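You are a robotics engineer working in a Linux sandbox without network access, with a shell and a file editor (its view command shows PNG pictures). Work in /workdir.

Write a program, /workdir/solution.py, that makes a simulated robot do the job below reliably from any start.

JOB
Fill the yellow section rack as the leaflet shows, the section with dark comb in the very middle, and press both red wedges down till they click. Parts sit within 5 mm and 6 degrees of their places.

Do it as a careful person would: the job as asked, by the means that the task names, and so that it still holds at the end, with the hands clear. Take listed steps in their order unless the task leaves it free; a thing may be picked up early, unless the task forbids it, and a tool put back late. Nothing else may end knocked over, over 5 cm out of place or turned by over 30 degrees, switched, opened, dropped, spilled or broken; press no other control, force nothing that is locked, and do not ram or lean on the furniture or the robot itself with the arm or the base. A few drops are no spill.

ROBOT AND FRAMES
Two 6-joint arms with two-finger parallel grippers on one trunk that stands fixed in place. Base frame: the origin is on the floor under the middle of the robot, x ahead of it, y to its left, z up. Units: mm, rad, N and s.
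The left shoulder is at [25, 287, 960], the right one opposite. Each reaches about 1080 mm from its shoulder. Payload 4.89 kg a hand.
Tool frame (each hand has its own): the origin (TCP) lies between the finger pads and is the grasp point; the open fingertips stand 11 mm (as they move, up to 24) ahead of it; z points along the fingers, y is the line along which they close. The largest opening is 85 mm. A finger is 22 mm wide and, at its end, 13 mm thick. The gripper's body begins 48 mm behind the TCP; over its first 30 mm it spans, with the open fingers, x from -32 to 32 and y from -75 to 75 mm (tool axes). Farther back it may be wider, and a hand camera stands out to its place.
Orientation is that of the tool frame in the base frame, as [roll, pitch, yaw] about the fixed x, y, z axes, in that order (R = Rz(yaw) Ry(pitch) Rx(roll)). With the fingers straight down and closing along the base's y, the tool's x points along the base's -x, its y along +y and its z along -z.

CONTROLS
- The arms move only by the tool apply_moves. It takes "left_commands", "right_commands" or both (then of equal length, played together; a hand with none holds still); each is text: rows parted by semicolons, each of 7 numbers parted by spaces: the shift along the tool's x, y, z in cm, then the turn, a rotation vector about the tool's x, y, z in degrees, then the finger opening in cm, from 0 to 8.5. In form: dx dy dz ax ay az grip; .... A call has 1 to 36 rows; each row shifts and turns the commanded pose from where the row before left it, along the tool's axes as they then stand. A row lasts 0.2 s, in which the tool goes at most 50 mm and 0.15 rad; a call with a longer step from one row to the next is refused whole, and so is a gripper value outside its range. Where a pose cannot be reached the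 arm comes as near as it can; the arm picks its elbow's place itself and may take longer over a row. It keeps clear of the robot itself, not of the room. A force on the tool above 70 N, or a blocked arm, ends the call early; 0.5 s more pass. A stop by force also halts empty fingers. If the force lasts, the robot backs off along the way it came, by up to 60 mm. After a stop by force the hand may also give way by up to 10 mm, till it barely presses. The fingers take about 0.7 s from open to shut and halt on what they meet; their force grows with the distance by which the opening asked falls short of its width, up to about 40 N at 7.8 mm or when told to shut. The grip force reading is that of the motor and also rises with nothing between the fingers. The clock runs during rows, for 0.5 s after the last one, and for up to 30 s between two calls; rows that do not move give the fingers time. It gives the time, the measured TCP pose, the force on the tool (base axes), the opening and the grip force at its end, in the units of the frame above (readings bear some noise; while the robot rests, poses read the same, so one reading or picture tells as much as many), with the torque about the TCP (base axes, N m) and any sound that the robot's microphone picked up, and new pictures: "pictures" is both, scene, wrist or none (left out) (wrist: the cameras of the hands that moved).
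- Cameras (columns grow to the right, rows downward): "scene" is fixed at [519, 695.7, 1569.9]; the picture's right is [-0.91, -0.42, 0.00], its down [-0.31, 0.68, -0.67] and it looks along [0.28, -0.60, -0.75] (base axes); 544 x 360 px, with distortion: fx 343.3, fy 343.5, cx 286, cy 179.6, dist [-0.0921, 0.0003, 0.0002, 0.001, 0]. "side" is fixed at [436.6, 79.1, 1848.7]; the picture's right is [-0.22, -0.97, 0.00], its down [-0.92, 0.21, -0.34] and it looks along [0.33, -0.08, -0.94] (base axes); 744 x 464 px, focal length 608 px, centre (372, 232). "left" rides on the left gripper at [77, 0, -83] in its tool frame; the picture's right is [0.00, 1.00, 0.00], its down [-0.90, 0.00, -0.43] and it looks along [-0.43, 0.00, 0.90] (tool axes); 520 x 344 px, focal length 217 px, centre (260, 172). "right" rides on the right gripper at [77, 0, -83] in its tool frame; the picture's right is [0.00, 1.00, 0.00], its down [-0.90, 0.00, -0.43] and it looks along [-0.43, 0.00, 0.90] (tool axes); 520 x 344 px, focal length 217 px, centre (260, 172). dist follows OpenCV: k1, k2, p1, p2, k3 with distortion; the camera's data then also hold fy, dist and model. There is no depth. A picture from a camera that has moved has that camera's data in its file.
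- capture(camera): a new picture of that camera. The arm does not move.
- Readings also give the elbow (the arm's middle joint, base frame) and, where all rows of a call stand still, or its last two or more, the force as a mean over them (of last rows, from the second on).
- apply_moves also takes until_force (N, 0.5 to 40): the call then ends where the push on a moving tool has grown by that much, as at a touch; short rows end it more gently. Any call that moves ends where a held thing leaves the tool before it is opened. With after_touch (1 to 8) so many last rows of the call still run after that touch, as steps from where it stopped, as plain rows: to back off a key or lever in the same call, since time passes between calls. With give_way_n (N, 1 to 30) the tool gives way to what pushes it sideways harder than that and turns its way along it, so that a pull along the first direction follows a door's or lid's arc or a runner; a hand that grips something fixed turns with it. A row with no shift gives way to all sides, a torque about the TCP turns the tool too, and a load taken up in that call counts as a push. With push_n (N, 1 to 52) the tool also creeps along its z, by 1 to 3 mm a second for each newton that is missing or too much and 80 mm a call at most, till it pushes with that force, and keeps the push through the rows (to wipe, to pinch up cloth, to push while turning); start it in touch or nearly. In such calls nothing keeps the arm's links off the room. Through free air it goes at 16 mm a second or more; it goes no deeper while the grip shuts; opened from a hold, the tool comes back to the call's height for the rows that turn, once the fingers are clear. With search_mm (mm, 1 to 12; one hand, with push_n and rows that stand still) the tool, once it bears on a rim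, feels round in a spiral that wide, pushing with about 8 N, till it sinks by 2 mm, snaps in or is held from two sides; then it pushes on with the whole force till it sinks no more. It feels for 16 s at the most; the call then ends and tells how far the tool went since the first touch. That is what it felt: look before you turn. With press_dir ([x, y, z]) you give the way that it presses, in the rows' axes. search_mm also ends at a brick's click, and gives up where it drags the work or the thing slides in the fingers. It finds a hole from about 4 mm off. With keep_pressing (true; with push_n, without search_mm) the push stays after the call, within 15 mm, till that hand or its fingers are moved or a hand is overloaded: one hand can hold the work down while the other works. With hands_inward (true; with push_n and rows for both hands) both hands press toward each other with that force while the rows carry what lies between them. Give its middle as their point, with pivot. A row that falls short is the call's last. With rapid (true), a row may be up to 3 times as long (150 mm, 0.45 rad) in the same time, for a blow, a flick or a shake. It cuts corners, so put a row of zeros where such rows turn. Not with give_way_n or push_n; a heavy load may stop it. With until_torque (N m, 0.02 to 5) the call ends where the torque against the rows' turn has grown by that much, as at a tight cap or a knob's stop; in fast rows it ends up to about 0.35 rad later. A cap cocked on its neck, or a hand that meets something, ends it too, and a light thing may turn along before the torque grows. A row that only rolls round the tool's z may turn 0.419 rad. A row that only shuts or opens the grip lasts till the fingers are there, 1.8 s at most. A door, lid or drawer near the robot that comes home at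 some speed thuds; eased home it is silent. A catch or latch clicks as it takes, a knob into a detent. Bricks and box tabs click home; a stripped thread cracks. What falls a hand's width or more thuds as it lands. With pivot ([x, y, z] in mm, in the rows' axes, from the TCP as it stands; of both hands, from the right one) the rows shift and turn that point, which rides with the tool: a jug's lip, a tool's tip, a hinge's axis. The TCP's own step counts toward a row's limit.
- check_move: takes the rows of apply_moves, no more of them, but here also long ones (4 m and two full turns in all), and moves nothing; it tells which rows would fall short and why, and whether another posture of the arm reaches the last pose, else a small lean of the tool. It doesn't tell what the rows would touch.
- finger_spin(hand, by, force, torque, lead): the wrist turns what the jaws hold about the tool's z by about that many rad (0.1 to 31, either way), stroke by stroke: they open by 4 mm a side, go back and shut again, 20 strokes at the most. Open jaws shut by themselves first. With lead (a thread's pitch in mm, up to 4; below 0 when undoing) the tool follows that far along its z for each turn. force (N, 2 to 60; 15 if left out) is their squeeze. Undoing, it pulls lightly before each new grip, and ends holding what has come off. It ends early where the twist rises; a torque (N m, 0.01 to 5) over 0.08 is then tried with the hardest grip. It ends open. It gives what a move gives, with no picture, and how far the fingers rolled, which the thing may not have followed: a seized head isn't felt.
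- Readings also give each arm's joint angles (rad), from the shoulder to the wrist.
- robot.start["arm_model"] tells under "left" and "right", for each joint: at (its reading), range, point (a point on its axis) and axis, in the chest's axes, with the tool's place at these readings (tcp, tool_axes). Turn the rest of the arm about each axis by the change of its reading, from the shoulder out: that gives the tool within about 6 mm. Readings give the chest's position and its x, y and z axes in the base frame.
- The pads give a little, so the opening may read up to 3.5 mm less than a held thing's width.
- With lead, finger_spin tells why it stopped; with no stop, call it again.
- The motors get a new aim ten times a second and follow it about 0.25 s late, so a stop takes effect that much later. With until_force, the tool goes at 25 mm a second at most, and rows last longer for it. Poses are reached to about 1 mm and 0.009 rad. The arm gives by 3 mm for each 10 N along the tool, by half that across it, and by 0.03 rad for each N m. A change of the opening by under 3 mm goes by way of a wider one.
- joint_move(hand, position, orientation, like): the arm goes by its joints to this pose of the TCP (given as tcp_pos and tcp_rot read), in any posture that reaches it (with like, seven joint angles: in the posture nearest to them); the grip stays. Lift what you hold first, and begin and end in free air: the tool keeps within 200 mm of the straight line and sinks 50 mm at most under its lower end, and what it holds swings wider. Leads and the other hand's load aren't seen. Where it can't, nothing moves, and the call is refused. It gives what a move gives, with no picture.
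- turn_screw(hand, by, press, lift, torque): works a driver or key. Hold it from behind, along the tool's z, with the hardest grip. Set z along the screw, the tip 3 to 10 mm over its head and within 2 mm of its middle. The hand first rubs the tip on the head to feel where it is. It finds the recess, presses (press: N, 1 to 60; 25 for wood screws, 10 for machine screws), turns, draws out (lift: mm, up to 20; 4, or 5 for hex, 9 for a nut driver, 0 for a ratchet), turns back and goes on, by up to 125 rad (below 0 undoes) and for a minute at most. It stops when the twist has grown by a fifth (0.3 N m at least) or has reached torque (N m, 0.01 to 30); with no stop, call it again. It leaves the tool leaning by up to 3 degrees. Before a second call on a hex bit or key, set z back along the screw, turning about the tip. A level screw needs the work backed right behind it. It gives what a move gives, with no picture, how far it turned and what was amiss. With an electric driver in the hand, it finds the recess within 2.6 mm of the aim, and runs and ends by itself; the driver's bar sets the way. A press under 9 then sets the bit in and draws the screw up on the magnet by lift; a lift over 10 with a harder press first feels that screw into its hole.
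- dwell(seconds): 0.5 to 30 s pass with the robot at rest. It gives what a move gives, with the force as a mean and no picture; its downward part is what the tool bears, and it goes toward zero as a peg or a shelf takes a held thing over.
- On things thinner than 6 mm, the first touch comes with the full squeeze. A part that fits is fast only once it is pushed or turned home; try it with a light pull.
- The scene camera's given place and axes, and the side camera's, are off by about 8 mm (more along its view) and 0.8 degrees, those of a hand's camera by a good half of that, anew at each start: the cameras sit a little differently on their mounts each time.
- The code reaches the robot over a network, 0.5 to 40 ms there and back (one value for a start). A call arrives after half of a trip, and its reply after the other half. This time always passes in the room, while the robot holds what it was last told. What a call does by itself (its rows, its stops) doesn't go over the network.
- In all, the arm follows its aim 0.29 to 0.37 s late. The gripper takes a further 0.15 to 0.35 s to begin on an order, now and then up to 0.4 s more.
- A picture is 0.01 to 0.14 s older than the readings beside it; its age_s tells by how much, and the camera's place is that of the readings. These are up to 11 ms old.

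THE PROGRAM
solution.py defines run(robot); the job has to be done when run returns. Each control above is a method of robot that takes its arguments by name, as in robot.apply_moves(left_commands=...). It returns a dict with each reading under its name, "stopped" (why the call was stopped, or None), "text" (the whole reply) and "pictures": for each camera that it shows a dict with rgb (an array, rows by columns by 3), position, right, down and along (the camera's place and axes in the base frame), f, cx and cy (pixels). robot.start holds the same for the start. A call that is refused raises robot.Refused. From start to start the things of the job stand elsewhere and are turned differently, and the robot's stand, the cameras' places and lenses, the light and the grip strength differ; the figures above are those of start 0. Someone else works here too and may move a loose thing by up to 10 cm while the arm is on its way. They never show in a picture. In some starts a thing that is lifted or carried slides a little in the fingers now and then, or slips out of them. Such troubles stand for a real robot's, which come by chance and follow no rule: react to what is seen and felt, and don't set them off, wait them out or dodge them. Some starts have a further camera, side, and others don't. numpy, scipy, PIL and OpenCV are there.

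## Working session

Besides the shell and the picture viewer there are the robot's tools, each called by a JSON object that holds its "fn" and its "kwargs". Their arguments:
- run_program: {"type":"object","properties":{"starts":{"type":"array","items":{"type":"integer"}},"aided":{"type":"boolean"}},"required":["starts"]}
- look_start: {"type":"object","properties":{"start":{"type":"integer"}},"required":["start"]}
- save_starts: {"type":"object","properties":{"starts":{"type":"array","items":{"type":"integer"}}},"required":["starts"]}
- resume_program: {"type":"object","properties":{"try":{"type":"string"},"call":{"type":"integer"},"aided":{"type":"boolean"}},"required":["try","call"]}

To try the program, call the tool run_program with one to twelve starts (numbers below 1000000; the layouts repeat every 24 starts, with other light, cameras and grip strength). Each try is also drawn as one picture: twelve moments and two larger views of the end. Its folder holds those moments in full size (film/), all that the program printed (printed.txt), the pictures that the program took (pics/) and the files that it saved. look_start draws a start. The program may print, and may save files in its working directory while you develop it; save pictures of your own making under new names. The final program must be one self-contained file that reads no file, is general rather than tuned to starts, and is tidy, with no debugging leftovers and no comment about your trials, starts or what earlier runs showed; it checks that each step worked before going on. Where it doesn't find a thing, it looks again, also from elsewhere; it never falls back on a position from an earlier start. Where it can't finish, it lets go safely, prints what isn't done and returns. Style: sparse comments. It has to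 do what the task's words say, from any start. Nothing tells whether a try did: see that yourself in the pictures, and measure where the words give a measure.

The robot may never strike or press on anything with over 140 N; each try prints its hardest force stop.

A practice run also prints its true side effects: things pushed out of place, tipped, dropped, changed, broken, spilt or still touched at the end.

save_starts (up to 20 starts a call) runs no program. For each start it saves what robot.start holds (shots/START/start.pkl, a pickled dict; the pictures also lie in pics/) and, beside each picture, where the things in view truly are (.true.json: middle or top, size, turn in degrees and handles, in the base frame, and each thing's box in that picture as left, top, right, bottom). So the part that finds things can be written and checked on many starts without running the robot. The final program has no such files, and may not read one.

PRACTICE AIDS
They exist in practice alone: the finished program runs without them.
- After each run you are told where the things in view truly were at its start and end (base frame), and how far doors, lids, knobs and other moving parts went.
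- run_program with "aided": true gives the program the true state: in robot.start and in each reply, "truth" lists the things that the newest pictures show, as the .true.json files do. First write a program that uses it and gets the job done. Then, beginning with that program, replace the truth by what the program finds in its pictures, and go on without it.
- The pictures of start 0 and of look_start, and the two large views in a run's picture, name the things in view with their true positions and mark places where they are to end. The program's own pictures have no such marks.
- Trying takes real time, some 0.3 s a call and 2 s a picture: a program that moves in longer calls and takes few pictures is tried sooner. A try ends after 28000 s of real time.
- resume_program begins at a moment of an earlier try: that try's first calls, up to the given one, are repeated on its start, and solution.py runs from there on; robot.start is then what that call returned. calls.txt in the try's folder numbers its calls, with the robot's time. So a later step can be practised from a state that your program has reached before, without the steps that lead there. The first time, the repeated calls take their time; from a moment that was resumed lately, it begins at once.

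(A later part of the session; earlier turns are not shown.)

```bash
cd /workdir; grep -v -E "^(fallen|candidate|confirm|  fits)" runs/025_start3/printed.txt | sed -n '/UP forced/,$p' | grep -v "picture" | cut -c1-170 | head -120
```

```text
UP forced drop section 5 13
   [60 l t=123.7 n=11  p=[781.8, 154.2, 985.5] r=[-0.07, 0.07, -88.79] F=[0.3, 0.6, -0.2] M=[0.02, 0.0, -0.02] w=50.7 g=0.0  {'heard': 'thud'}]
   [61 l t=125.8 n=5  p=[781.8, 154.3, 985.5] r=[-0.07, 0.07, -88.79] F=[-0.2, -0.1, 0.1] M=[0.0, -0.01, -0.01] w=38.6 g=0.2  ]
TROUBLE the section left the fingers
   [62 l t=127.0 n=3  p=[781.8, 154.3, 985.5] r=[-0.07, 0.07, -88.79] F=[0.6, 0.3, 0.3] M=[-0.02, 0.01, 0.0] w=38.6 g=0.1  ]
   [63 l t=128.1 n=2  p=[781.8, 154.3, 985.5] r=[-0.07, 0.07, -88.79] F=[0.7, 0.1, -0.2] M=[0.03, -0.03, 0.02] w=38.6 g=0.0  ]
   [64 r t=129.2 n=2  p=[559.2, -377.9, 1046.7] r=[0.09, 0.0, 0.21] F=[-0.1, 0.3, 0.0] M=[0.0, -0.01, 0.03] w=85.2 g=0.0  ]
   [65 l t=133.1 n=16  p=[720.4, 101.3, 1057.6] r=[-0.15, 7.91, 0.9] F=[-0.2, -0.6, -0.3] M=[0.01, -0.01, 0.01] w=85.0 g=0.2  ]
   [67 l t=135.3 n=7  p=[723.3, -82.5, 1058.9] r=[0.35, 2.98, 1.0] F=[0.8, -0.7, -0.3] M=[0.02, 0.02, -0.01] w=85.0 g=0.1  ]
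   [69 l t=138.8 n=10  p=[598.2, 162.2, 994.5] r=[-7.62, -44.47, -18.27] F=[0.2, -0.1, 0.5] M=[0.0, 0.0, 0.0] w=85.0 g=0.1  ]
   [71 l t=141.8 n=11  p=[745.2, 78.2, 945.0] r=[-0.15, 7.79, 0.9] F=[-0.7, 1.2, 0.0] M=[-0.02, -0.03, 0.01] w=85.0 g=0.1  ]
   [73 l t=143.8 n=6  p=[747.9, -58.0, 942.3] r=[-0.27, 8.31, 0.91] F=[0.2, -0.3, 0.8] M=[-0.01, 0.02, -0.01] w=85.0 g=0.1  ]
seated section 0.91 473 [65.0, 109.1, 18.1][-0.11, -0.59, 0.14]
UNSEEN section 0.44 508 [65.2, 0.7, 18.0][0.0, 0.0, 0.0]
   [75 l t=149.4 n=11  p=[687.5, 279.6, 1041.1] r=[0.02, -0.11, 0.32] F=[0.4, 0.2, 0.5] M=[0.02, 0.0, -0.02] w=85.0 g=0.0  ]
   [77 l t=153.2 n=15  p=[791.7, 349.8, 988.4] r=[-7.81, 7.85, 89.85] F=[0.0, 0.6, 0.7] M=[-0.01, 0.05, -0.01] w=85.0 g=0.1  ]
   [79 l t=159.6 n=28  p=[720.7, 27.4, 941.8] r=[7.79, 7.61, -90.1] F=[-0.1, -0.2, 0.5] M=[0.04, 0.02, 0.0] w=85.0 g=0.1  ]
   [81 l t=161.6 n=6  p=[856.8, 101.8, 946.9] r=[0.06, 0.39, -89.82] F=[-0.4, -0.5, 0.2] M=[0.02, 0.02, 0.03] w=85.0 g=0.1  ]
   [83 l t=163.8 n=7  p=[793.0, 250.7, 1002.3] r=[7.66, 7.54, -89.65] F=[0.6, -0.4, -0.2] M=[-0.02, 0.0, 0.02] w=85.0 g=0.1  ]
   [85 l t=167.6 n=15  p=[559.3, 378.7, 1049.2] r=[0.21, -0.11, -0.09] F=[0.3, -0.2, 0.3] M=[0.02, -0.03, -0.02] w=85.0 g=0.1  ]
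   [86 r t=169.7 n=7  p=[691.0, -280.8, 1041.4] r=[0.09, 0.0, 0.21] F=[-0.1, -0.4, 0.6] M=[-0.03, 0.01, 0.0] w=85.2 g=0.0  ]
   [88 r t=173.5 n=15  p=[789.8, -350.9, 989.6] r=[8.08, 7.94, -89.74] F=[0.4, -0.2, 0.0] M=[-0.02, -0.02, 0.02] w=85.2 g=0.0  ]
   [90 r t=179.9 n=28  p=[723.2, -12.5, 938.6] r=[-7.78, 7.87, 89.45] F=[0.1, -0.8, 0.2] M=[-0.02, -0.02, -0.03] w=85.2 g=0.1  ]
   [92 r t=182.2 n=7  p=[858.9, -101.3, 949.7] r=[-0.29, 0.43, 90.33] F=[0.0, 0.4, -0.3] M=[-0.02, 0.0, 0.03] w=85.2 g=0.0  ]
   [94 r t=184.3 n=7  p=[790.2, -246.4, 1002.0] r=[-7.75, 7.45, 89.6] F=[0.8, 1.2, 0.9] M=[0.0, -0.01, -0.01] w=85.2 g=0.0  ]
stand up 3271 <fallen section [909.3, 322.5, 787.8][-2.85, -1.21, 46.69] sup=0.86/1014> [52.5, 0.0, 12.2][127.28, 127.28, 0.0] [750.6, 297.9, 848.0][0.0, 0.0, 0.0]
   [96 r t=211.1 n=15  p=[559.4, -379.9, 1049.5] r=[-0.26, 0.29, -0.09] F=[0.3, 0.7, 0.2] M=[0.01, 0.0, -0.01] w=85.2 g=0.0  ]
   [97 l t=214.4 n=13  p=[944.2, 360.9, 930.2] r=[-1.47, -2.82, -43.29] F=[-0.1, -0.1, -0.7] M=[0.0, -0.07, -0.02] w=85.0 g=0.0  ]
   [99 l t=215.8 n=3  p=[945.4, 362.0, 884.8] r=[-0.77, -2.98, -43.27] F=[0.5, -0.6, -0.6] M=[0.01, -0.01, 0.01] w=85.0 g=0.1  ]
pinch left <fallen section [909.1, 322.7, 788.4][-1.62, -0.65, 46.85] sup=0.95/659> [-0.0, 0.2, 0.6][1.31, 0.02, 0.15]
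   [101 l t=218.1 n=7  p=[944.5, 361.2, 818.4] r=[-1.01, -1.81, -43.29] F=[-0.5, -0.6, 1.0] M=[-0.02, 0.01, -0.01] w=18.4 g=0.1  ]
   [102 l t=222.4 n=18 3 p=[944.7, 361.0, 800.6] r=[-1.01, -1.81, -43.29] F=[-1.0, 0.2, -0.5] M=[0.0, -0.02, 0.01] w=18.4 g=0.0  ]
   [103 l t=223.9 n=2  p=[944.7, 360.9, 800.7] r=[-0.6, -1.41, -43.29] F=[-0.2, -0.3, -1.0] M=[0.01, 0.04, 0.0] w=3.2 g=32.3  ]
   [104 l t=224.7 n=1  p=[944.7, 360.9, 800.7] r=[-0.6, -1.41, -43.29] F=[0.7, -0.8, 0.4] M=[0.01, 0.0, 0.02] w=3.2 g=32.3  ]
   [105 l t=226.6 n=6  p=[945.2, 359.8, 820.6] r=[-0.6, -1.41, -43.29] F=[0.0, 0.3, 0.2] M=[-0.01, -0.04, 0.02] w=3.2 g=32.6  ]
   [106 l t=229.1 n=9  p=[946.9, 360.4, 968.6] r=[-0.66, -2.39, -43.28] F=[-0.3, 0.4, -0.2] M=[0.02, -0.05, 0.03] w=3.2 g=32.1  ]
   [107 l t=231.8 n=10  p=[737.4, 297.3, 1006.7] r=[0.16, 0.02, -90.1] F=[-0.2, -0.1, -1.1] M=[-0.05, -0.01, 0.02] w=3.2 g=32.4  ]
   [108 l t=236.7 n=21  p=[741.6, 298.2, 881.9] r=[60.0, -59.14, -74.76] F=[-0.2, 0.7, -0.6] M=[0.01, -0.03, 0.02] w=3.2 g=31.8  ]
   [109 l t=238.3 n=16 3 p=[741.4, 298.1, 875.2] r=[59.87, -59.01, -74.82] F=[0.4, -0.6, 0.9] M=[-0.01, 0.12, 0.02] w=3.2 g=32.3 stopped in row 6 (left hand): the force o
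   [110 l t=240.0 n=2  p=[743.5, 298.8, 879.0] r=[59.35, -58.49, -75.09] F=[4.1, 0.4, 10.4] M=[0.04, 0.64, -0.02] w=35.2 g=0.1  ]
   [111 l t=244.7 n=20  p=[686.2, 297.3, 870.8] r=[60.02, -59.44, -74.6] F=[-0.5, -0.1, -0.6] M=[-0.01, -0.01, 0.01] w=36.0 g=0.2  {'heard': 'thud'}]
   [112 l t=249.4 n=20  p=[740.4, 297.3, 1006.2] r=[0.15, 0.3, -89.87] F=[-0.1, 0.0, 0.6] M=[0.04, -0.01, -0.01] w=36.0 g=0.1  ]
   [113 l t=253.1 n=15  p=[660.8, 340.2, 1040.6] r=[-0.09, -0.11, -0.32] F=[-0.4, 0.0, 0.5] M=[0.0, 0.02, -0.02] w=85.0 g=0.0  ]
   [115 l t=256.9 n=15  p=[728.9, 380.4, 989.2] r=[-7.6, 8.16, 89.93] F=[-0.2, 0.6, 0.0] M=[-0.04, 0.01, 0.0] w=85.0 g=0.0  ]
   [117 l t=263.3 n=28  p=[661.6, 58.6, 940.3] r=[7.99, 7.85, -89.74] F=[0.4, 0.0, 0.5] M=[0.03, 0.0, -0.02] w=85.0 g=0.0  ]
   [119 l t=265.3 n=6  p=[800.7, 129.1, 950.3] r=[0.16, 0.02, -90.1] F=[0.1, -0.2, 0.2] M=[-0.03, 0.0, 0.03] w=85.0 g=0.1  ]
   [121 l t=267.5 n=7  p=[728.3, 280.3, 999.8] r=[7.86, 7.89, -89.85] F=[0.3, -0.9, 0.5] M=[-0.01, 0.0, 0.01] w=85.0 g=0.0  ]
   [123 l t=271.3 n=15  p=[561.0, 378.8, 1048.4] r=[-0.38, -0.0, 0.21] F=[-0.5, -0.9, 0.0] M=[-0.01, 0.01, 0.02] w=85.0 g=0.0  ]
   [124 r t=273.0 n=5  p=[659.9, -337.8, 1041.1] r=[-0.32, 0.0, -0.09] F=[-0.3, 0.6, 1.1] M=[-0.05, 0.03, 0.01] w=85.2 g=0.1  ]
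   [126 r t=276.8 n=15  p=[729.2, -380.9, 989.3] r=[7.99, 7.85, -89.74] F=[0.2, -0.3, -0.1] M=[-0.02, 0.01, 0.0] w=85.2 g=0.0  ]
   [128 r t=283.2 n=28  p=[662.7, -42.8, 940.4] r=[-7.67, 7.71, 89.75] F=[0.2, 0.0, 0.2] M=[0.02, 0.0, 0.03] w=85.2 g=0.0  ]
   [130 r t=285.4 n=7  p=[799.0, -130.4, 949.6] r=[-0.12, 0.06, 90.1] F=[-0.3, -0.4, 0.5] M=[-0.03, -0.01, 0.02] w=85.2 g=0.0  ]
   [132 r t=287.6 n=7  p=[729.3, -280.3, 1001.9] r=[-7.73, 7.84, 89.96] F=[0.1, -0.8, 0.5] M=[0.0, -0.03, 0.01] w=85.2 g=0.0  ]
stand up 59 <fallen section [789.8, 291.8, 787.6][0.27, -0.12, -2.89] sup=0.97/1001> [52.5, 0.0, 12.2][127.28, 127.28, 0.0] [658.9, 281.6, 848.0][0.0, 0.0, 0.0]
   [134 r t=321.3 n=15  p=[561.3, -378.4, 1047.8] r=[-0.21, 0.11, -0.09] F=[-0.1, -0.4, 0.2] M=[0.0, 0.0, 0.03] w=85.2 g=0.0  ]
   [135 l t=325.2 n=16  p=[842.7, 292.0, 928.9] r=[0.4, 0.42, -92.8] F=[-0.6, 0.6, -0.6] M=[-0.02, 0.0, 0.0] w=85.0 g=0.1  ]
   [137 l t=326.6 n=3  p=[842.3, 288.8, 885.0] r=[0.38, -0.22, -92.68] F=[0.7, 0.4, 0.0] M=[0.02, -0.03, 0.0] w=85.0 g=0.1  ]
pinch left <fallen section [789.8, 291.9, 786.9][-0.1, -0.23, -2.91] sup=0.98/656> [0.0, 0.1, -0.7][-0.36, -0.13, -0.01]
   [139 l t=328.9 n=7  p=[841.3, 289.9, 818.2] r=[0.38, -0.22, -93.2] F=[0.2, -0.6, -0.3] M=[0.04, 0.0, 0.05] w=18.6 g=0.0  ]
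   [140 l t=329.8 n=1  p=[842.5, 289.1, 818.4] r=[0.38, -0.22, -93.2] F=[0.5, 0.3, 1.0] M=[0.02, 0.01, -0.01] w=18.6 g=0.0  ]
   [141 l t=334.5 n=20 3 p=[842.5, 288.8, 799.0] r=[0.38, -0.22, -93.2] F=[-0.6, -0.7, 0.3] M=[-0.01, -0.01, 0.0] w=18.6 g=0.1  ]
   [142 l t=336.0 n=2  p=[842.5, 288.8, 799.0] r=[0.38, -0.22, -93.2] F=[0.0, -0.5, 0.1] M=[-0.02, 0.01, 0.03] w=3.2 g=32.4  ]
   [143 l t=336.9 n=1  p=[842.5, 288.8, 799.1] r=[0.38, -0.22, -93.2] F=[0.4, -0.3, 0.9] M=[0.01, 0.0, 0.03] w=3.2 g=31.8  ]
   [144 l t=338.7 n=6  p=[842.2, 288.8, 818.5] r=[0.38, -0.22, -93.2] F=[-0.4, 0.0, -0.1] M=[-0.02, 0.02, -0.03] w=3.2 g=31.7  ]
   [145 l t=341.2 n=9  p=[841.7, 288.7, 967.7] r=[0.07, -0.07, -93.2] F=[0.6, 0.3, 0.0] M=[0.07, -0.01, -0.01] w=3.2 g=32.1  ]
   [146 l t=343.7 n=9  p=[650.9, 280.1, 1006.3] r=[0.25, -0.07, -89.99] F=[-0.9, -0.7, -0.9] M=[0.03, 0.0, -0.01] w=3.2 g=32.2  ]
   [147 l t=348.6 n=21  p=[647.4, 280.7, 881.9] r=[60.04, -59.38, -75.06] F=[-0.5, 0.3, -0.1] M=[-0.02, 0.03, 0.0] w=3.2 g=31.9  ]
   [148 l t=352.4 n=16 3 p=[647.2, 282.0, 856.6] r=[59.99, -59.49, -74.96] F=[-0.3, 0.8, 0.1] M=[-0.08, -0.03, 0.02] w=3.2 g=31.6 stopped in row 16 (left hand): the force
   [149 l t=354.0 n=2  p=[647.6, 281.1, 856.7] r=[59.99, -59.49, -74.96] F=[-0.2, 0.0, 0.8] M=[0.02, 0.03, -0.01] w=35.8 g=0.1  ]
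   [150 l t=358.7 n=20  p=[592.6, 281.2, 853.3] r=[59.99, -59.49, -74.96] F=[-0.6, 0.0, -0.3] M=[0.0, 0.03, 0.0] w=35.8 g=0.1  ]
   [151 l t=363.2 n=19  p=[648.0, 281.6, 1007.8] r=[-0.07, 0.07, -89.76] F=[0.1, 0.5, -0.3] M=[-0.02, -0.01, -0.01] w=35.8 g=0.0  ]
   [152 l t=366.9 n=15  p=[720.1, 219.3, 1039.2] r=[0.09, -0.0, -0.09] F=[0.3, 0.2, 0.3] M=[0.0, 0.0, 0.01] w=85.0 g=0.2  ]
   [154 l t=370.7 n=15  p=[730.6, 320.5, 990.3] r=[-8.02, 7.72, 89.58] F=[-0.3, -0.1, 0.0] M=[-0.03, -0.01, -0.03] w=85.0 g=0.1  ]
   [156 l t=377.1 n=28  p=[661.7, -2.4, 941.6] r=[7.81, 7.94, -89.84] F=[0.7, -0.7, 0.2] M=[0.0, 0.02, -0.03] w=85.0 g=0.2  ]
   [158 l t=379.1 n=6  p=[800.0, 72.4, 950.2] r=[0.12, -0.03, -90.1] F=[-0.4, -0.2, -0.4] M=[-0.04, 0.0, 0.0] w=85.0 g=0.1  ]
   [160 l t=381.3 n=7  p=[728.4, 217.7, 1000.1] r=[7.7, 8.04, -89.61] F=[0.4, 0.3, -0.3] M=[0.04, -0.02, 0.01] w=85.0 g=0.0  ]
   [162 l t=385.1 n=15  p=[560.9, 380.0, 1046.8] r=[-0.21, 0.0, -0.09] F=[-0.5, -0.5, -0.2] M=[-0.01, 0.0, 0.01] w=85.0 g=0.1  ]
   [163 r t=387.4 n=8  p=[720.8, -217.6, 1039.7] r=[-0.21, 0.11, -0.09] F=[-0.1, 0.1, -0.1] M=[-0.01, 0.02, 0.02] w=85.2 g=0.1  ]
   [165 r t=391.2 n=15  p=[728.8, -321.9, 990.2] r=[7.88, 7.86, -89.57] F=[-1.1, -0.4, 0.8] M=[-0.02, -0.03, -0.01] w=85.2 g=0.0  ]
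   [167 r t=397.6 n=28  p=[662.9, 20.9, 939.9] r=[-7.67, 7.54, 89.71] F=[-0.2, 0.2, -0.7] M=[0.01, 0.01, -0.04] w=85.2 g=0.0  ]
   [169 r t=399.8 n=7  p=[797.9, -71.2, 949.6] r=[-0.02, 0.16, 89.99] F=[0.4, -0.6, -0.5] M=[0.03, 0.03, -0.02] w=85.2 g=0.0  ]
   [171 r t=402.0 n=7  p=[731.5, -222.3, 1001.3] r=[-7.8, 7.77, 89.75] F=[-0.2, -0.4, 0.3] M=[0.01, -0.01, -0.01] w=85.2 g=0.1  ]
stand up 3261 <fallen section [1008.3, 263.9, 787.2][-0.1, 0.25, 150.45] sup=0.89/1111> [52.5, 20.0, 12.2][127.28, 127.28, 0.0] [750.6, 297.9, 848.0][0.0, 0.0, 0.0]
   [173 r t=435.7 n=15  p=[560.2, -379.1, 1048.8] r=[-0.21, 0.0, -0.03] F=[-0.4, -0.5, 0.5] M=[0.02, -0.02, 0.0] w=85.2 g=0.1  ]
   [174 l t=439.0 n=13  p=[952.5, 273.8, 930.8] r=[-2.04, -3.13, 60.42] F=[0.1, -0.1, -0.7] M=[-0.04, 0.01, 0.01] w=85.0 g=0.2  ]
   [176 l t=440.4 n=3  p=[952.6, 272.6, 883.5] r=[-0.76, -0.79, 60.42] F=[-0.3, 0.3, -1.0] M=[-0.01, 0.04, 0.02] w=85.0 g=0.0  ]
pinch left <fallen section [1008.2, 264.4, 786.6][-0.04, -0.08, 150.41] sup=0.97/648> [0.3, -0.3, -0.6][-0.22, -0.1, -0.04]
   [178 l t=442.7 n=7  p=[953.6, 273.0, 815.6] r=[0.04, -0.26, 60.42] F=[0.8, 0.6, -1.4] M=[-0.01, 0.01, 0.0] w=18.1 g=0.0  ]
   [179 l t=443.6 n=1  p=[952.8, 272.7, 815.8] r=[0.07, -0.31, 60.42] F=[-1.0, -0.2, -0.4] M=[0.04, 0.0, 0.01] w=18.1 g=0.1  ]
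   [180 l t=447.6 n=17 3 p=[952.0, 273.0, 799.9] r=[0.07, -0.31, 60.42] F=[0.3, -0.6, 0.6] M=[0.0, 0.0, -0.01] w=18.1 g=0.0  ]
   [181 l t=449.1 n=2  p=[952.2, 272.9, 800.3] r=[0.08, 0.05, 60.37] F=[-0.7, 0.9, 0.7] M=[0.0, 0.02, 0.03] w=3.3 g=32.2  ]
   [182 l t=450.0 n=1  p=[952.2, 272.8, 800.3] r=[0.08, 0.05, 60.37] F=[-1.0, 0.1, 1.6] M=[-0.03, 0.0, -0.04] w=3.3 g=31.8  ]
   [183 l t=451.9 n=6  p=[951.7, 272.7, 819.7] r=[0.08, 0.05, 60.37] F=[1.1, 0.0, -0.6] M=[0.01, 0.03, 0.01] w=3.3 g=32.2  ]
   [184 l t=454.4 n=9  p=[951.6, 273.0, 968.3] r=[-2.49, -4.86, 60.39] F=[0.0, 0.1, -0.3] M=[0.0, 0.01, 0.0] w=3.3 g=32.2  ]
   [185 l t=459.6 n=23  p=[738.5, 317.7, 1005.9] r=[0.07, -0.25, -89.82] F=[0.7, 0.1, 0.7] M=[0.0, 0.01, 0.0] w=3.3 g=32.1  ]
   [186 l t=464.5 n=21  p=[739.5, 316.9, 881.8] r=[59.73, -60.06, -74.76] F=[-0.3, -0.3, -0.8] M=[0.02, 0.0, 0.02] w=3.3 g=31.5  ]
   [187 l t=466.1 n=16 3 p=[740.4, 318.1, 876.0] r=[59.56, -59.96, -74.79] F=[-0.2, 0.0, 0.6] M=[0.01, 0.03, 0.02] w=3.3 g=31.8 stopped in row 5 (left hand): the force on
   [188 l t=467.6 n=2  p=[740.8, 317.7, 879.7] r=[59.13, -59.23, -75.26] F=[4.0, 0.5, 12.3] M=[0.02, 0.66, -0.05] w=35.1 g=0.1  ]
   [189 l t=472.3 n=20  p=[683.9, 317.4, 872.0] r=[59.73, -59.84, -74.94] F=[-0.4, 0.1, 0.3] M=[0.01, 0.03, -0.01] w=36.0 g=0.1  {'heard': 'thud, thud'}]
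   [190 l t=477.0 n=20  p=[738.9, 318.5, 1007.5] r=[0.16, 0.02, -89.87] F=[0.1, -0.2, -1.0] M=[-0.02, -0.03, -0.02] w=36.0 g=0.0  ]
   [191 l t=480.7 n=15  p=[689.9, 280.6, 1039.5] r=[0.09, 0.4, 0.09] F=[-0.4, 0.3, 0.1] M=[0.03, -0.02, 0.03] w=85.2 g=0.1  ]
   [193 l t=484.5 n=15  p=[790.1, 349.5, 991.1] r=[-8.15, 7.68, 89.59] F=[-0.3, -0.8, 0.2] M=[0.0, 0.02, -0.01] w=85.2 g=0.1  ]
   [195 l t=490.9 n=28  p=[720.8, 27.1, 939.7] r=[7.77, 7.89, -89.85] F=[-0.8, -0.4, 0.2] M=[-0.01, -0.01, 0.01] w=85.2 g=0.0  ]
   [197 l t=492.9 n=6  p=[861.7, 100.2, 950.4] r=[0.07, 0.11, -90.1] F=[0.3, 0.2, -0.2] M=[0.03, 0.03, -0.02] w=85.2 g=0.1  ]
   [199 l t=495.1 n=7  p=[788.5, 250.0, 999.3] r=[8.04, 7.53, -89.89] F=[0.4, -0.1, -0.3] M=[-0.02, 0.01, 0.03] w=85.2 g=0.0  ]
   [201 l t=498.9 n=15  p=[560.5, 379.5, 1050.5] r=[-0.32, 0.29, 0.21] F=[0.7, 0.3, -0.4] M=[-0.01, -0.01, 0.0] w=85.2 g=0.1  ]
   [202 r t=501.0 n=7  p=[691.7, -280.6, 1039.9] r=[0.09, -0.0, -0.02] F=[-0.2, 0.3, 0.0] M=[-0.03, 0.04, 0.02] w=85.2 g=0.0  ]
   [204 r t=504.8 n=15  p=[787.5, -349.9, 991.1] r=[7.92, 7.91, -89.57] F=[0.1, 0.0, 0.7] M=[0.0, 0.0, -0.01] w=85.2 g=0.1  ]
   [206 r t=511.2 n=28  p=[724.0, -11.7, 938.9] r=[-8.07, 7.94, 89.62] F=[0.3, 0.5, 0.5] M=[0.01, -0.01, 0.0] w=85.2 g=0.0  ]
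   [208 r t=513.4 n=7  p=[859.6, -100.3, 949.6] r=[-0.02, 0.16, 89.99] F=[-0.2, 0.5, 0.6] M=[-0.03, 0.03, 0.01] w=85.2 g=0.1  ]
   [210 r t=515.6 n=7  p=[792.4, -249.3, 999.8] r=[-7.77, 7.89, 89.85] F=[0.5, 0.2, -0.1] M=[0.0, 0.01, -0.02] w=85.2 g=0.0  ]
stand up 59 <fallen section [806.6, 320.2, 787.1][0.13, -0.54, 6.92] sup=0.98/822> [52.5, 0.0, 12.2][127.28, 127.28, 0.0] [658.9, 281.6, 848.0][0.0, 0.0, 0.0]
   [212 r t=549.4 n=15  p=[556.1, -379.4, 1048.7] r=[0.32, -0.06, 0.09] F=[-0.2, 0.7, -0.3] M=[0.0, 0.0, -0.03] w=85.2 g=0.2  ]
   [213 l t=552.9 n=14  p=[858.6, 327.2, 931.0] r=[0.64, -0.57, -83.23] F=[0.8, 0.5, 0.2] M=[0.01, 0.01, 0.01] w=85.2 g=0.0  ]
   [215 l t=554.3 n=3  p=[858.5, 327.3, 885.7] r=[0.5, 0.23, -83.23] F=[-0.5, -0.3, -1.0] M=[-0.02, -0.03, -0.03] w=85.2 g=0.1  ]
pinch left <fallen section [806.6, 320.4, 787.0][-0.06, -0.17, 6.97] sup=0.97/651> [-0.1, 0.2, -0.1][-0.17, 0.38, 0.04]
   [217 l t=556.6 n=7  p=[858.6, 326.5, 817.1] r=[0.13, -0.28, -82.71] F=[0.6, 0.4, -0.6] M=[-0.01, 0.03, 0.0] w=18.1 g=0.0  ]
   [218 l t=560.8 n=18 3 p=[859.1, 326.2, 798.8] r=[0.13, -0.28, -82.71] F=[0.0, 0.2, -0.5] M=[0.0, 0.01, -0.01] w=18.1 g=0.0  ]
   [219 l t=562.3 n=2  p=[859.1, 326.2, 798.8] r=[0.13, -0.28, -82.71] F=[-0.4, 0.5, -0.9] M=[-0.04, 0.03, -0.02] w=3.2 g=31.7  ]
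   [220 l t=563.2 n=1  p=[859.1, 326.2, 798.8] r=[0.13, -0.28, -82.71] F=[-0.2, 0.9, -0.4] M=[-0.01, 0.01, -0.02] w=3.2 g=32.2  ]
```

View /workdir/runs/025_start3/film.png

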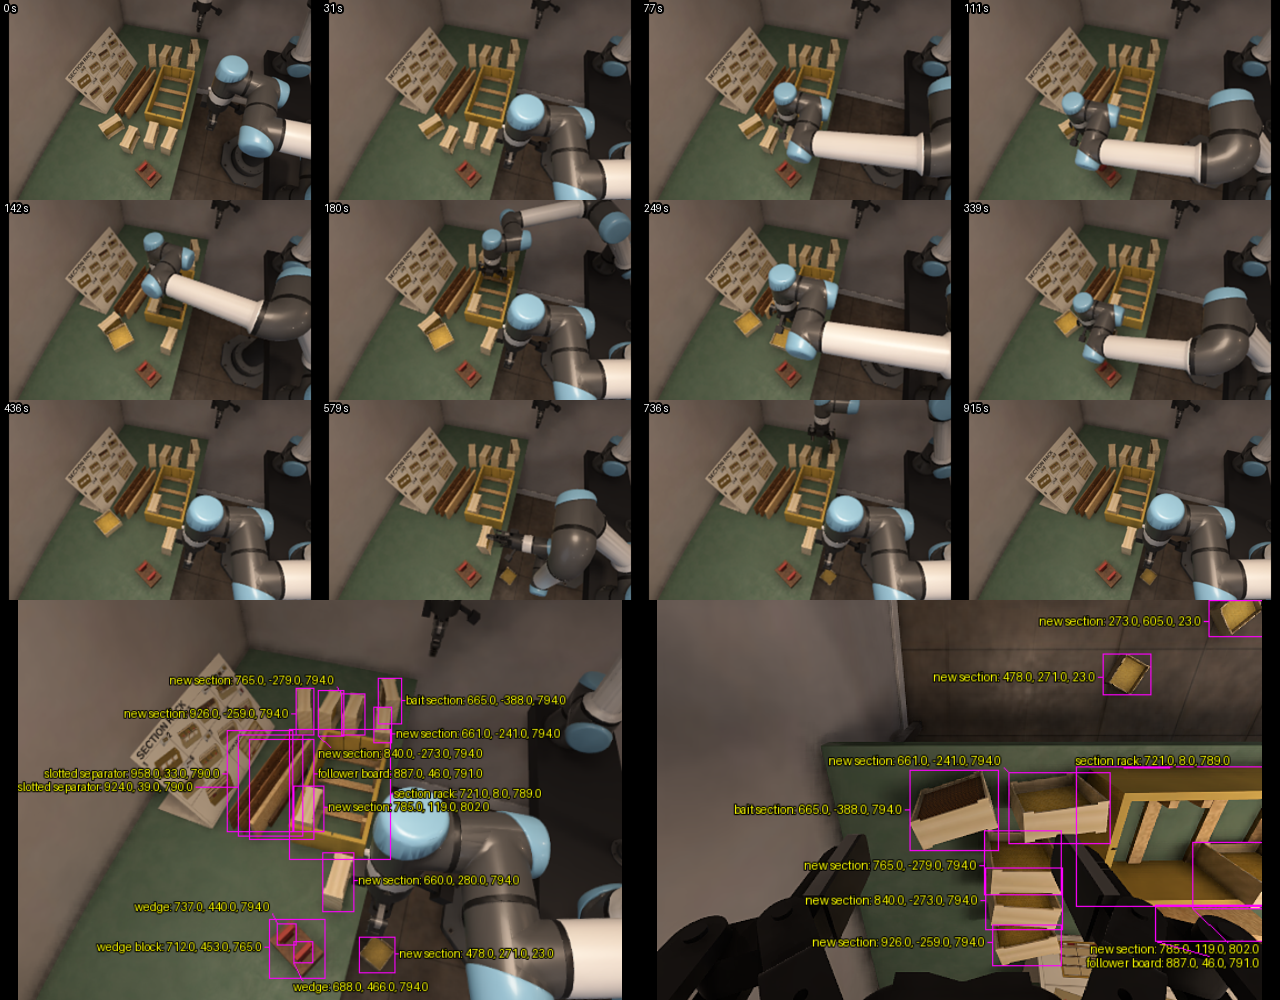

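```bash
cd /workdir; for f in runs/024_* runs/025_*; do echo "== $f"; grep -B1 -A1 "UP forced drop" $f/printed.txt | grep -v "^--" | cut -c1-100 ; done; cat dev/aft.py; cat dev/show.py | head -30
```

```text
== runs/024_start0
   [57 l t=126.3 n=7  p=[764.9, 261.5, 975.5] r=[0.11, 0.07, -89.07] F=[-0.2, -1.3, 0.3] M=[0.01, 0.
UP forced drop section 6 8
   [58 l t=129.3 n=8  p=[773.9, 101.6, 976.7] r=[0.56, -0.39, -91.02] F=[0.7, -0.2, -0.3] M=[-0.01, 
   [95 r t=199.9 n=7  p=[670.3, -244.5, 975.8] r=[0.39, -0.06, 89.53] F=[1.0, 0.3, -0.4] M=[-0.03, -
UP forced drop section 7 9
   [96 r t=203.1 n=9  p=[770.1, -97.2, 975.4] r=[0.11, -0.25, 89.19] F=[-0.5, -0.2, 0.4] M=[-0.03, 0
   [404 r t=752.4 n=7  p=[871.2, -51.1, 955.1] r=[11.35, 12.1, -85.95] F=[-0.7, -0.7, -1.6] M=[-0.04
UP forced drop follower board 1 13
   [405 r t=754.0 n=4  p=[799.6, -41.9, 986.8] r=[11.72, 11.9, -87.06] F=[-0.9, 0.1, 0.6] M=[0.02, -
== runs/024_start1
   [89 r t=191.6 n=7  p=[660.0, -297.8, 976.3] r=[-0.0, -0.16, 73.6] F=[-0.3, 0.0, 0.5] M=[0.01, -0.
UP forced drop section 5 12
   [90 r t=193.8 n=8  p=[760.0, -115.4, 983.6] r=[-0.03, -0.03, 87.7] F=[-0.2, -0.4, -0.6] M=[-0.02,
   [327 l t=600.8 n=7  p=[915.0, 323.2, 975.4] r=[-0.31, -0.09, -65.64] F=[-0.3, 0.2, -0.3] M=[-0.03
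UP forced drop section 2 13
   [328 l t=602.4 n=5  p=[812.6, 246.7, 983.8] r=[-0.12, -0.22, -74.4] F=[-0.4, -0.6, -0.5] M=[0.0, 
== runs/024_start12
   [190 l t=336.6 n=8  p=[830.1, 290.9, 976.8] r=[0.16, -0.16, -91.71] F=[0.8, 0.8, -0.1] M=[0.01, -
UP forced drop section 8 10
   [191 l t=339.8 n=10  p=[722.7, 116.5, 977.9] r=[0.3, -0.3, -90.62] F=[-1.6, -0.8, -0.2] M=[-0.01,
   [285 l t=506.7 n=8  p=[905.5, 336.4, 975.8] r=[-0.16, -0.02, -90.5] F=[0.4, 0.4, -0.5] M=[-0.01, 
UP forced drop section 2 14
   [286 l t=508.4 n=5  p=[813.1, 250.1, 983.6] r=[0.06, 0.12, -90.39] F=[0.1, 0.6, 0.3] M=[-0.02, 0.
   [398 l t=710.8 n=7  p=[851.6, 36.8, 957.2] r=[-12.92, 11.06, 97.57] F=[-0.6, -0.1, -2.3] M=[0.06,
UP forced drop follower board 5 12
   [399 l t=713.1 n=8  p=[662.8, 45.7, 988.2] r=[-12.24, 12.17, 89.9] F=[-0.1, 0.0, 0.4] M=[0.03, 0.
== runs/024_start2
   [330 r t=559.9 n=7  p=[832.3, -255.7, 976.2] r=[0.04, -0.16, 101.5] F=[0.1, -0.3, -0.4] M=[-0.04,
UP forced drop section 6 11
   [331 r t=562.4 n=9  p=[663.9, -71.5, 983.3] r=[-0.43, 0.38, 89.01] F=[0.4, 0.0, 0.4] M=[-0.02, -0
== runs/024_start5
   [190 r t=328.5 n=8  p=[827.5, -416.1, 976.4] r=[-2.59, 3.73, 78.25] F=[0.5, 0.2, -0.4] M=[0.01, -
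UP forced drop section 7 16
   [191 r t=331.1 n=10  p=[758.9, -159.6, 984.0] r=[-3.4, 3.67, 87.82] F=[-0.4, 0.1, 0.2] M=[-0.02, 
   [353 r t=611.0 n=7  p=[838.4, -256.9, 977.5] r=[-0.39, -0.12, 91.19] F=[1.2, 0.3, 0.1] M=[-0.02, 
UP forced drop section 6 12
   [354 r t=613.4 n=9  p=[693.2, -74.8, 984.8] r=[-0.7, -0.08, 91.71] F=[-0.4, -0.3, 0.0] M=[0.02, 0
== runs/024_start7
   [57 l t=129.5 n=7  p=[737.1, 311.8, 974.4] r=[0.3, -0.3, -128.89] F=[0.4, -0.1, 0.3] M=[0.0, 0.01
UP forced drop section 7 10
   [58 l t=132.8 n=10  p=[786.3, 111.1, 976.4] r=[0.39, -0.21, -91.71] F=[0.2, 0.3, -0.9] M=[-0.03, 
   [173 r t=314.6 n=7  p=[755.2, -254.2, 977.1] r=[-0.26, -0.25, 87.81] F=[0.2, 0.1, -0.9] M=[0.02, 
UP forced drop section 2 9
   [174 r t=316.2 n=5  p=[739.5, -136.8, 985.0] r=[0.15, -0.12, 88.21] F=[0.9, 0.0, -0.9] M=[-0.02, 
   [449 r t=844.5 n=8  p=[889.3, -42.4, 955.3] r=[12.27, 11.15, -83.25] F=[0.3, -0.1, -2.1] M=[-0.05
UP forced drop follower board 3 13
   [450 r t=846.4 n=6  p=[762.6, -25.3, 985.9] r=[12.51, 11.59, -87.35] F=[-0.3, 0.0, 0.9] M=[0.0, 0
== runs/025_start10
   [58 l t=116.1 n=7  p=[737.0, 296.8, 976.4] r=[0.06, 0.35, -103.28] F=[-0.5, -0.5, -0.3] M=[0.02, 
UP forced drop section 7 11
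   [59 l t=119.4 n=13  p=[788.8, 121.9, 975.9] r=[-0.02, 0.39, -91.31] F=[0.2, 0.7, 0.1] M=[0.01, 0.
== runs/025_start3
   [59 l t=120.8 n=7  p=[844.0, 329.5, 976.2] r=[-0.16, -0.01, -94.4] F=[0.8, 0.5, 0.3] M=[0.02, 0.0
UP forced drop section 5 13
   [60 l t=123.7 n=11  p=[781.8, 154.2, 985.5] r=[-0.07, 0.07, -88.79] F=[0.3, 0.6, -0.2] M=[0.02, 0
== runs/025_start4
   [38 l t=88.1 n=8  p=[838.0, 275.5, 974.2] r=[-0.28, -0.17, -82.88] F=[-0.5, -0.4, 0.1] M=[-0.04, 
UP forced drop section 0 10
   [39 l t=90.0 n=6  p=[778.2, 241.2, 985.8] r=[-0.11, -0.07, -86.21] F=[-1.2, -0.3, 0.2] M=[-0.02, 
== runs/025_start6
   [177 r t=293.3 n=7  p=[714.9, -421.4, 976.0] r=[0.18, 0.13, 74.12] F=[-0.1, -0.4, -0.8] M=[-0.01,
UP forced drop section 10 14
   [178 r t=297.1 n=16  p=[734.7, -82.7, 975.4] r=[0.39, 0.1, 85.52] F=[0.0, -0.5, -1.0] M=[0.01, -0
== runs/025_start8
   [62 l t=136.5 n=8  p=[737.8, 320.7, 975.9] r=[0.16, -0.43, -106.09] F=[-0.1, -1.1, -0.3] M=[0.01,
UP forced drop section 7 14
   [63 l t=139.9 n=13  p=[778.3, 139.0, 981.4] r=[0.34, -0.15, -86.89] F=[-0.7, -0.7, 1.5] M=[0.02, 
   [272 r t=539.0 n=7  p=[804.8, -380.5, 975.6] r=[-0.33, -0.22, 67.41] F=[-0.8, 0.5, -0.7] M=[0.01,
UP forced drop section 10 18
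   [273 r t=543.0 n=16  p=[737.5, -128.0, 981.8] r=[-0.3, -0.03, 93.08] F=[0.1, -0.2, 1.6] M=[-0.02,
== runs/025_start9
   [43 l t=100.3 n=7  p=[838.6, 292.1, 977.6] r=[0.17, 0.29, -95.83] F=[-0.2, -0.8, 0.3] M=[0.02, 0.
UP forced drop section 5 11
   [44 l t=103.2 n=11  p=[790.3, 115.9, 983.9] r=[0.02, 0.16, -89.59] F=[0.2, 0.1, -0.6] M=[0.01, 0.
"""aft.py RUNGLOB offset: the n-th picture after each drop"""
from lg import *
import re
ims=[]
for f in sorted(glob.glob(f'/workdir/runs/{sys.argv[1]}/printed.txt')):
    run=f.split('/')[-2]; L=open(f).read().split('\n'); R=None
    for i,l in enumerate(L):
        if l.startswith('UP forced') and re.search(sys.argv[3] if len(sys.argv)>3 else '',l):
            R=R or records(run)
            k=next(int(re.search(r'picture (\d+)',x).group(1)) for x in L[i:] if 'picture' in x)+int(sys.argv[2])
            v,T=view(R[k-1]); a=render(v,T,z=1,only=[])[:260]
            cv2.putText(a,f"{run[4:]} {k} {l[15:]}",(4,14),0,0.5,(0,255,255),1); ims.append(a)
grid(ims,3)
"""show.py RUN calls [cols] [zoom] [plain]: logged pictures by picture number, with the model drawn in"""
from lg import *
R=records(sys.argv[1]); idx=eval('list('+sys.argv[2]+')'); cols=int(sys.argv[3]) if len(sys.argv)>3 else 3; z=float(sys.argv[4]) if len(sys.argv)>4 else 1.2
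ims=[]
for k in idx:
    if k>len(R): continue
    v,T=view(R[k-1]); v.rgb=np.clip(255*(v.rgb/255.)**.75,0,255).astype(np.uint8)
    a=render(v,T,z=z,only=[] if len(sys.argv)>5 else None); cv2.putText(a,f"{k} c{R[k-1]['call']} {R[k-1]['hand']}",(4,14),0,0.5,(0,255,255),1); ims.append(a)
grid(ims,cols)
```

```bash
cd /workdir; grep -n "picture" runs/025_start10/printed.txt | sed -n '20,24p'; sed -n '121,126p' runs/025_start10/printed.txt | cut -c1-200; grep -n -B6 -m1 "cannot be made out" runs/025_start6/printed.txt | cut -c1-200; cat dev/pk.py
```

```text
111:   [69 picture 20 right]
113:   [71 picture 21 right]
120:   [74 picture 22 left]
129:   [80 picture 23 right]
131:   [82 picture 24 right]
confirm 1 <rack [725.8, 33.9, 838.0][0.0, 0.0, -0.92] sup=0.76/235>
  fits [(0.09), (0.11), (0.22), (0.12), (0.09), (0.16), (0.24), (0.23), (0.14), (0.14), (0.12), (0.17), (0.08)] 93 [0.1, 0.8, -11.3][-5.56, -0.02, -0.67]
TROUBLE the held section cannot be made out
   [75 l t=151.2 n=3  p=[792.3, 123.8, 976.5] r=[0.02, 0.34, -90.9] F=[-0.5, 0.3, -0.9] M=[0.01, -0.01, -0.03] w=46.9 g=28.1  ]
   [76 l t=152.3 n=2  p=[792.3, 123.8, 976.5] r=[0.02, 0.34, -90.9] F=[-0.3, 0.3, 0.6] M=[-0.01, -0.03, 0.01] w=46.9 g=27.6  ]
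   [77 r t=153.4 n=2  p=[557.4, -380.7, 1049.9] r=[0.21, 0.0, 0.32] F=[-0.2, -0.1, 0.3] M=[0.0, -0.04, 0.0] w=85.3 g=0.1  ]
297-STEP section 2 of row 2 missing insert 2
298-   [191 l t=322.7 n=15  p=[560.2, 379.0, 1049.7] r=[0.09, 0.17, 0.09] F=[0.2, 0.5, -0.2] M=[0.0, -0.01, 0.0] w=84.7 g=0.0  ]
299-   [192 r t=329.1 n=29  p=[735.3, -82.8, 975.4] r=[0.12, 0.2, 86.03] F=[-0.7, -0.9, 3.3] M=[-0.03, 0.09, -0.03] w=47.0 g=20.4  ]
300-   [193 picture 39 right]
301-confirm 1 <rack [731.7, 7.5, 838.0][0.0, 0.0, -4.2] sup=0.79/237>
302-  fits [(0.24), (0.22), (0.13), (0.16), (0.24), (0.21), (0.2), (0.17), (0.21), (0.11), (0.17), (0.19), (0.13)] 124 [-1.8, -1.9, 2.6][-2.06, -0.16, 0.66]
303:TROUBLE the held section cannot be made out
from lg import *
ims=[]
for run,ks in eval(sys.argv[1]):
    R=records(run)
    for k in ks:
        v,T=view(R[k-1]); v.rgb=np.clip(255*(v.rgb/255.)**.8,0,255).astype(np.uint8); a=render(v,T,z=1,only=[]); cv2.putText(a,f"{run[4:]} {k}",(4,14),0,0.5,(0,255,255),1); ims.append(a)
grid(ims,3)
```

```bash
cd /workdir/dev; python3 pk.py "[('025_start10',[19,21,22]),('025_start6',[36,38,39])]"
```

```text
(no output)
```

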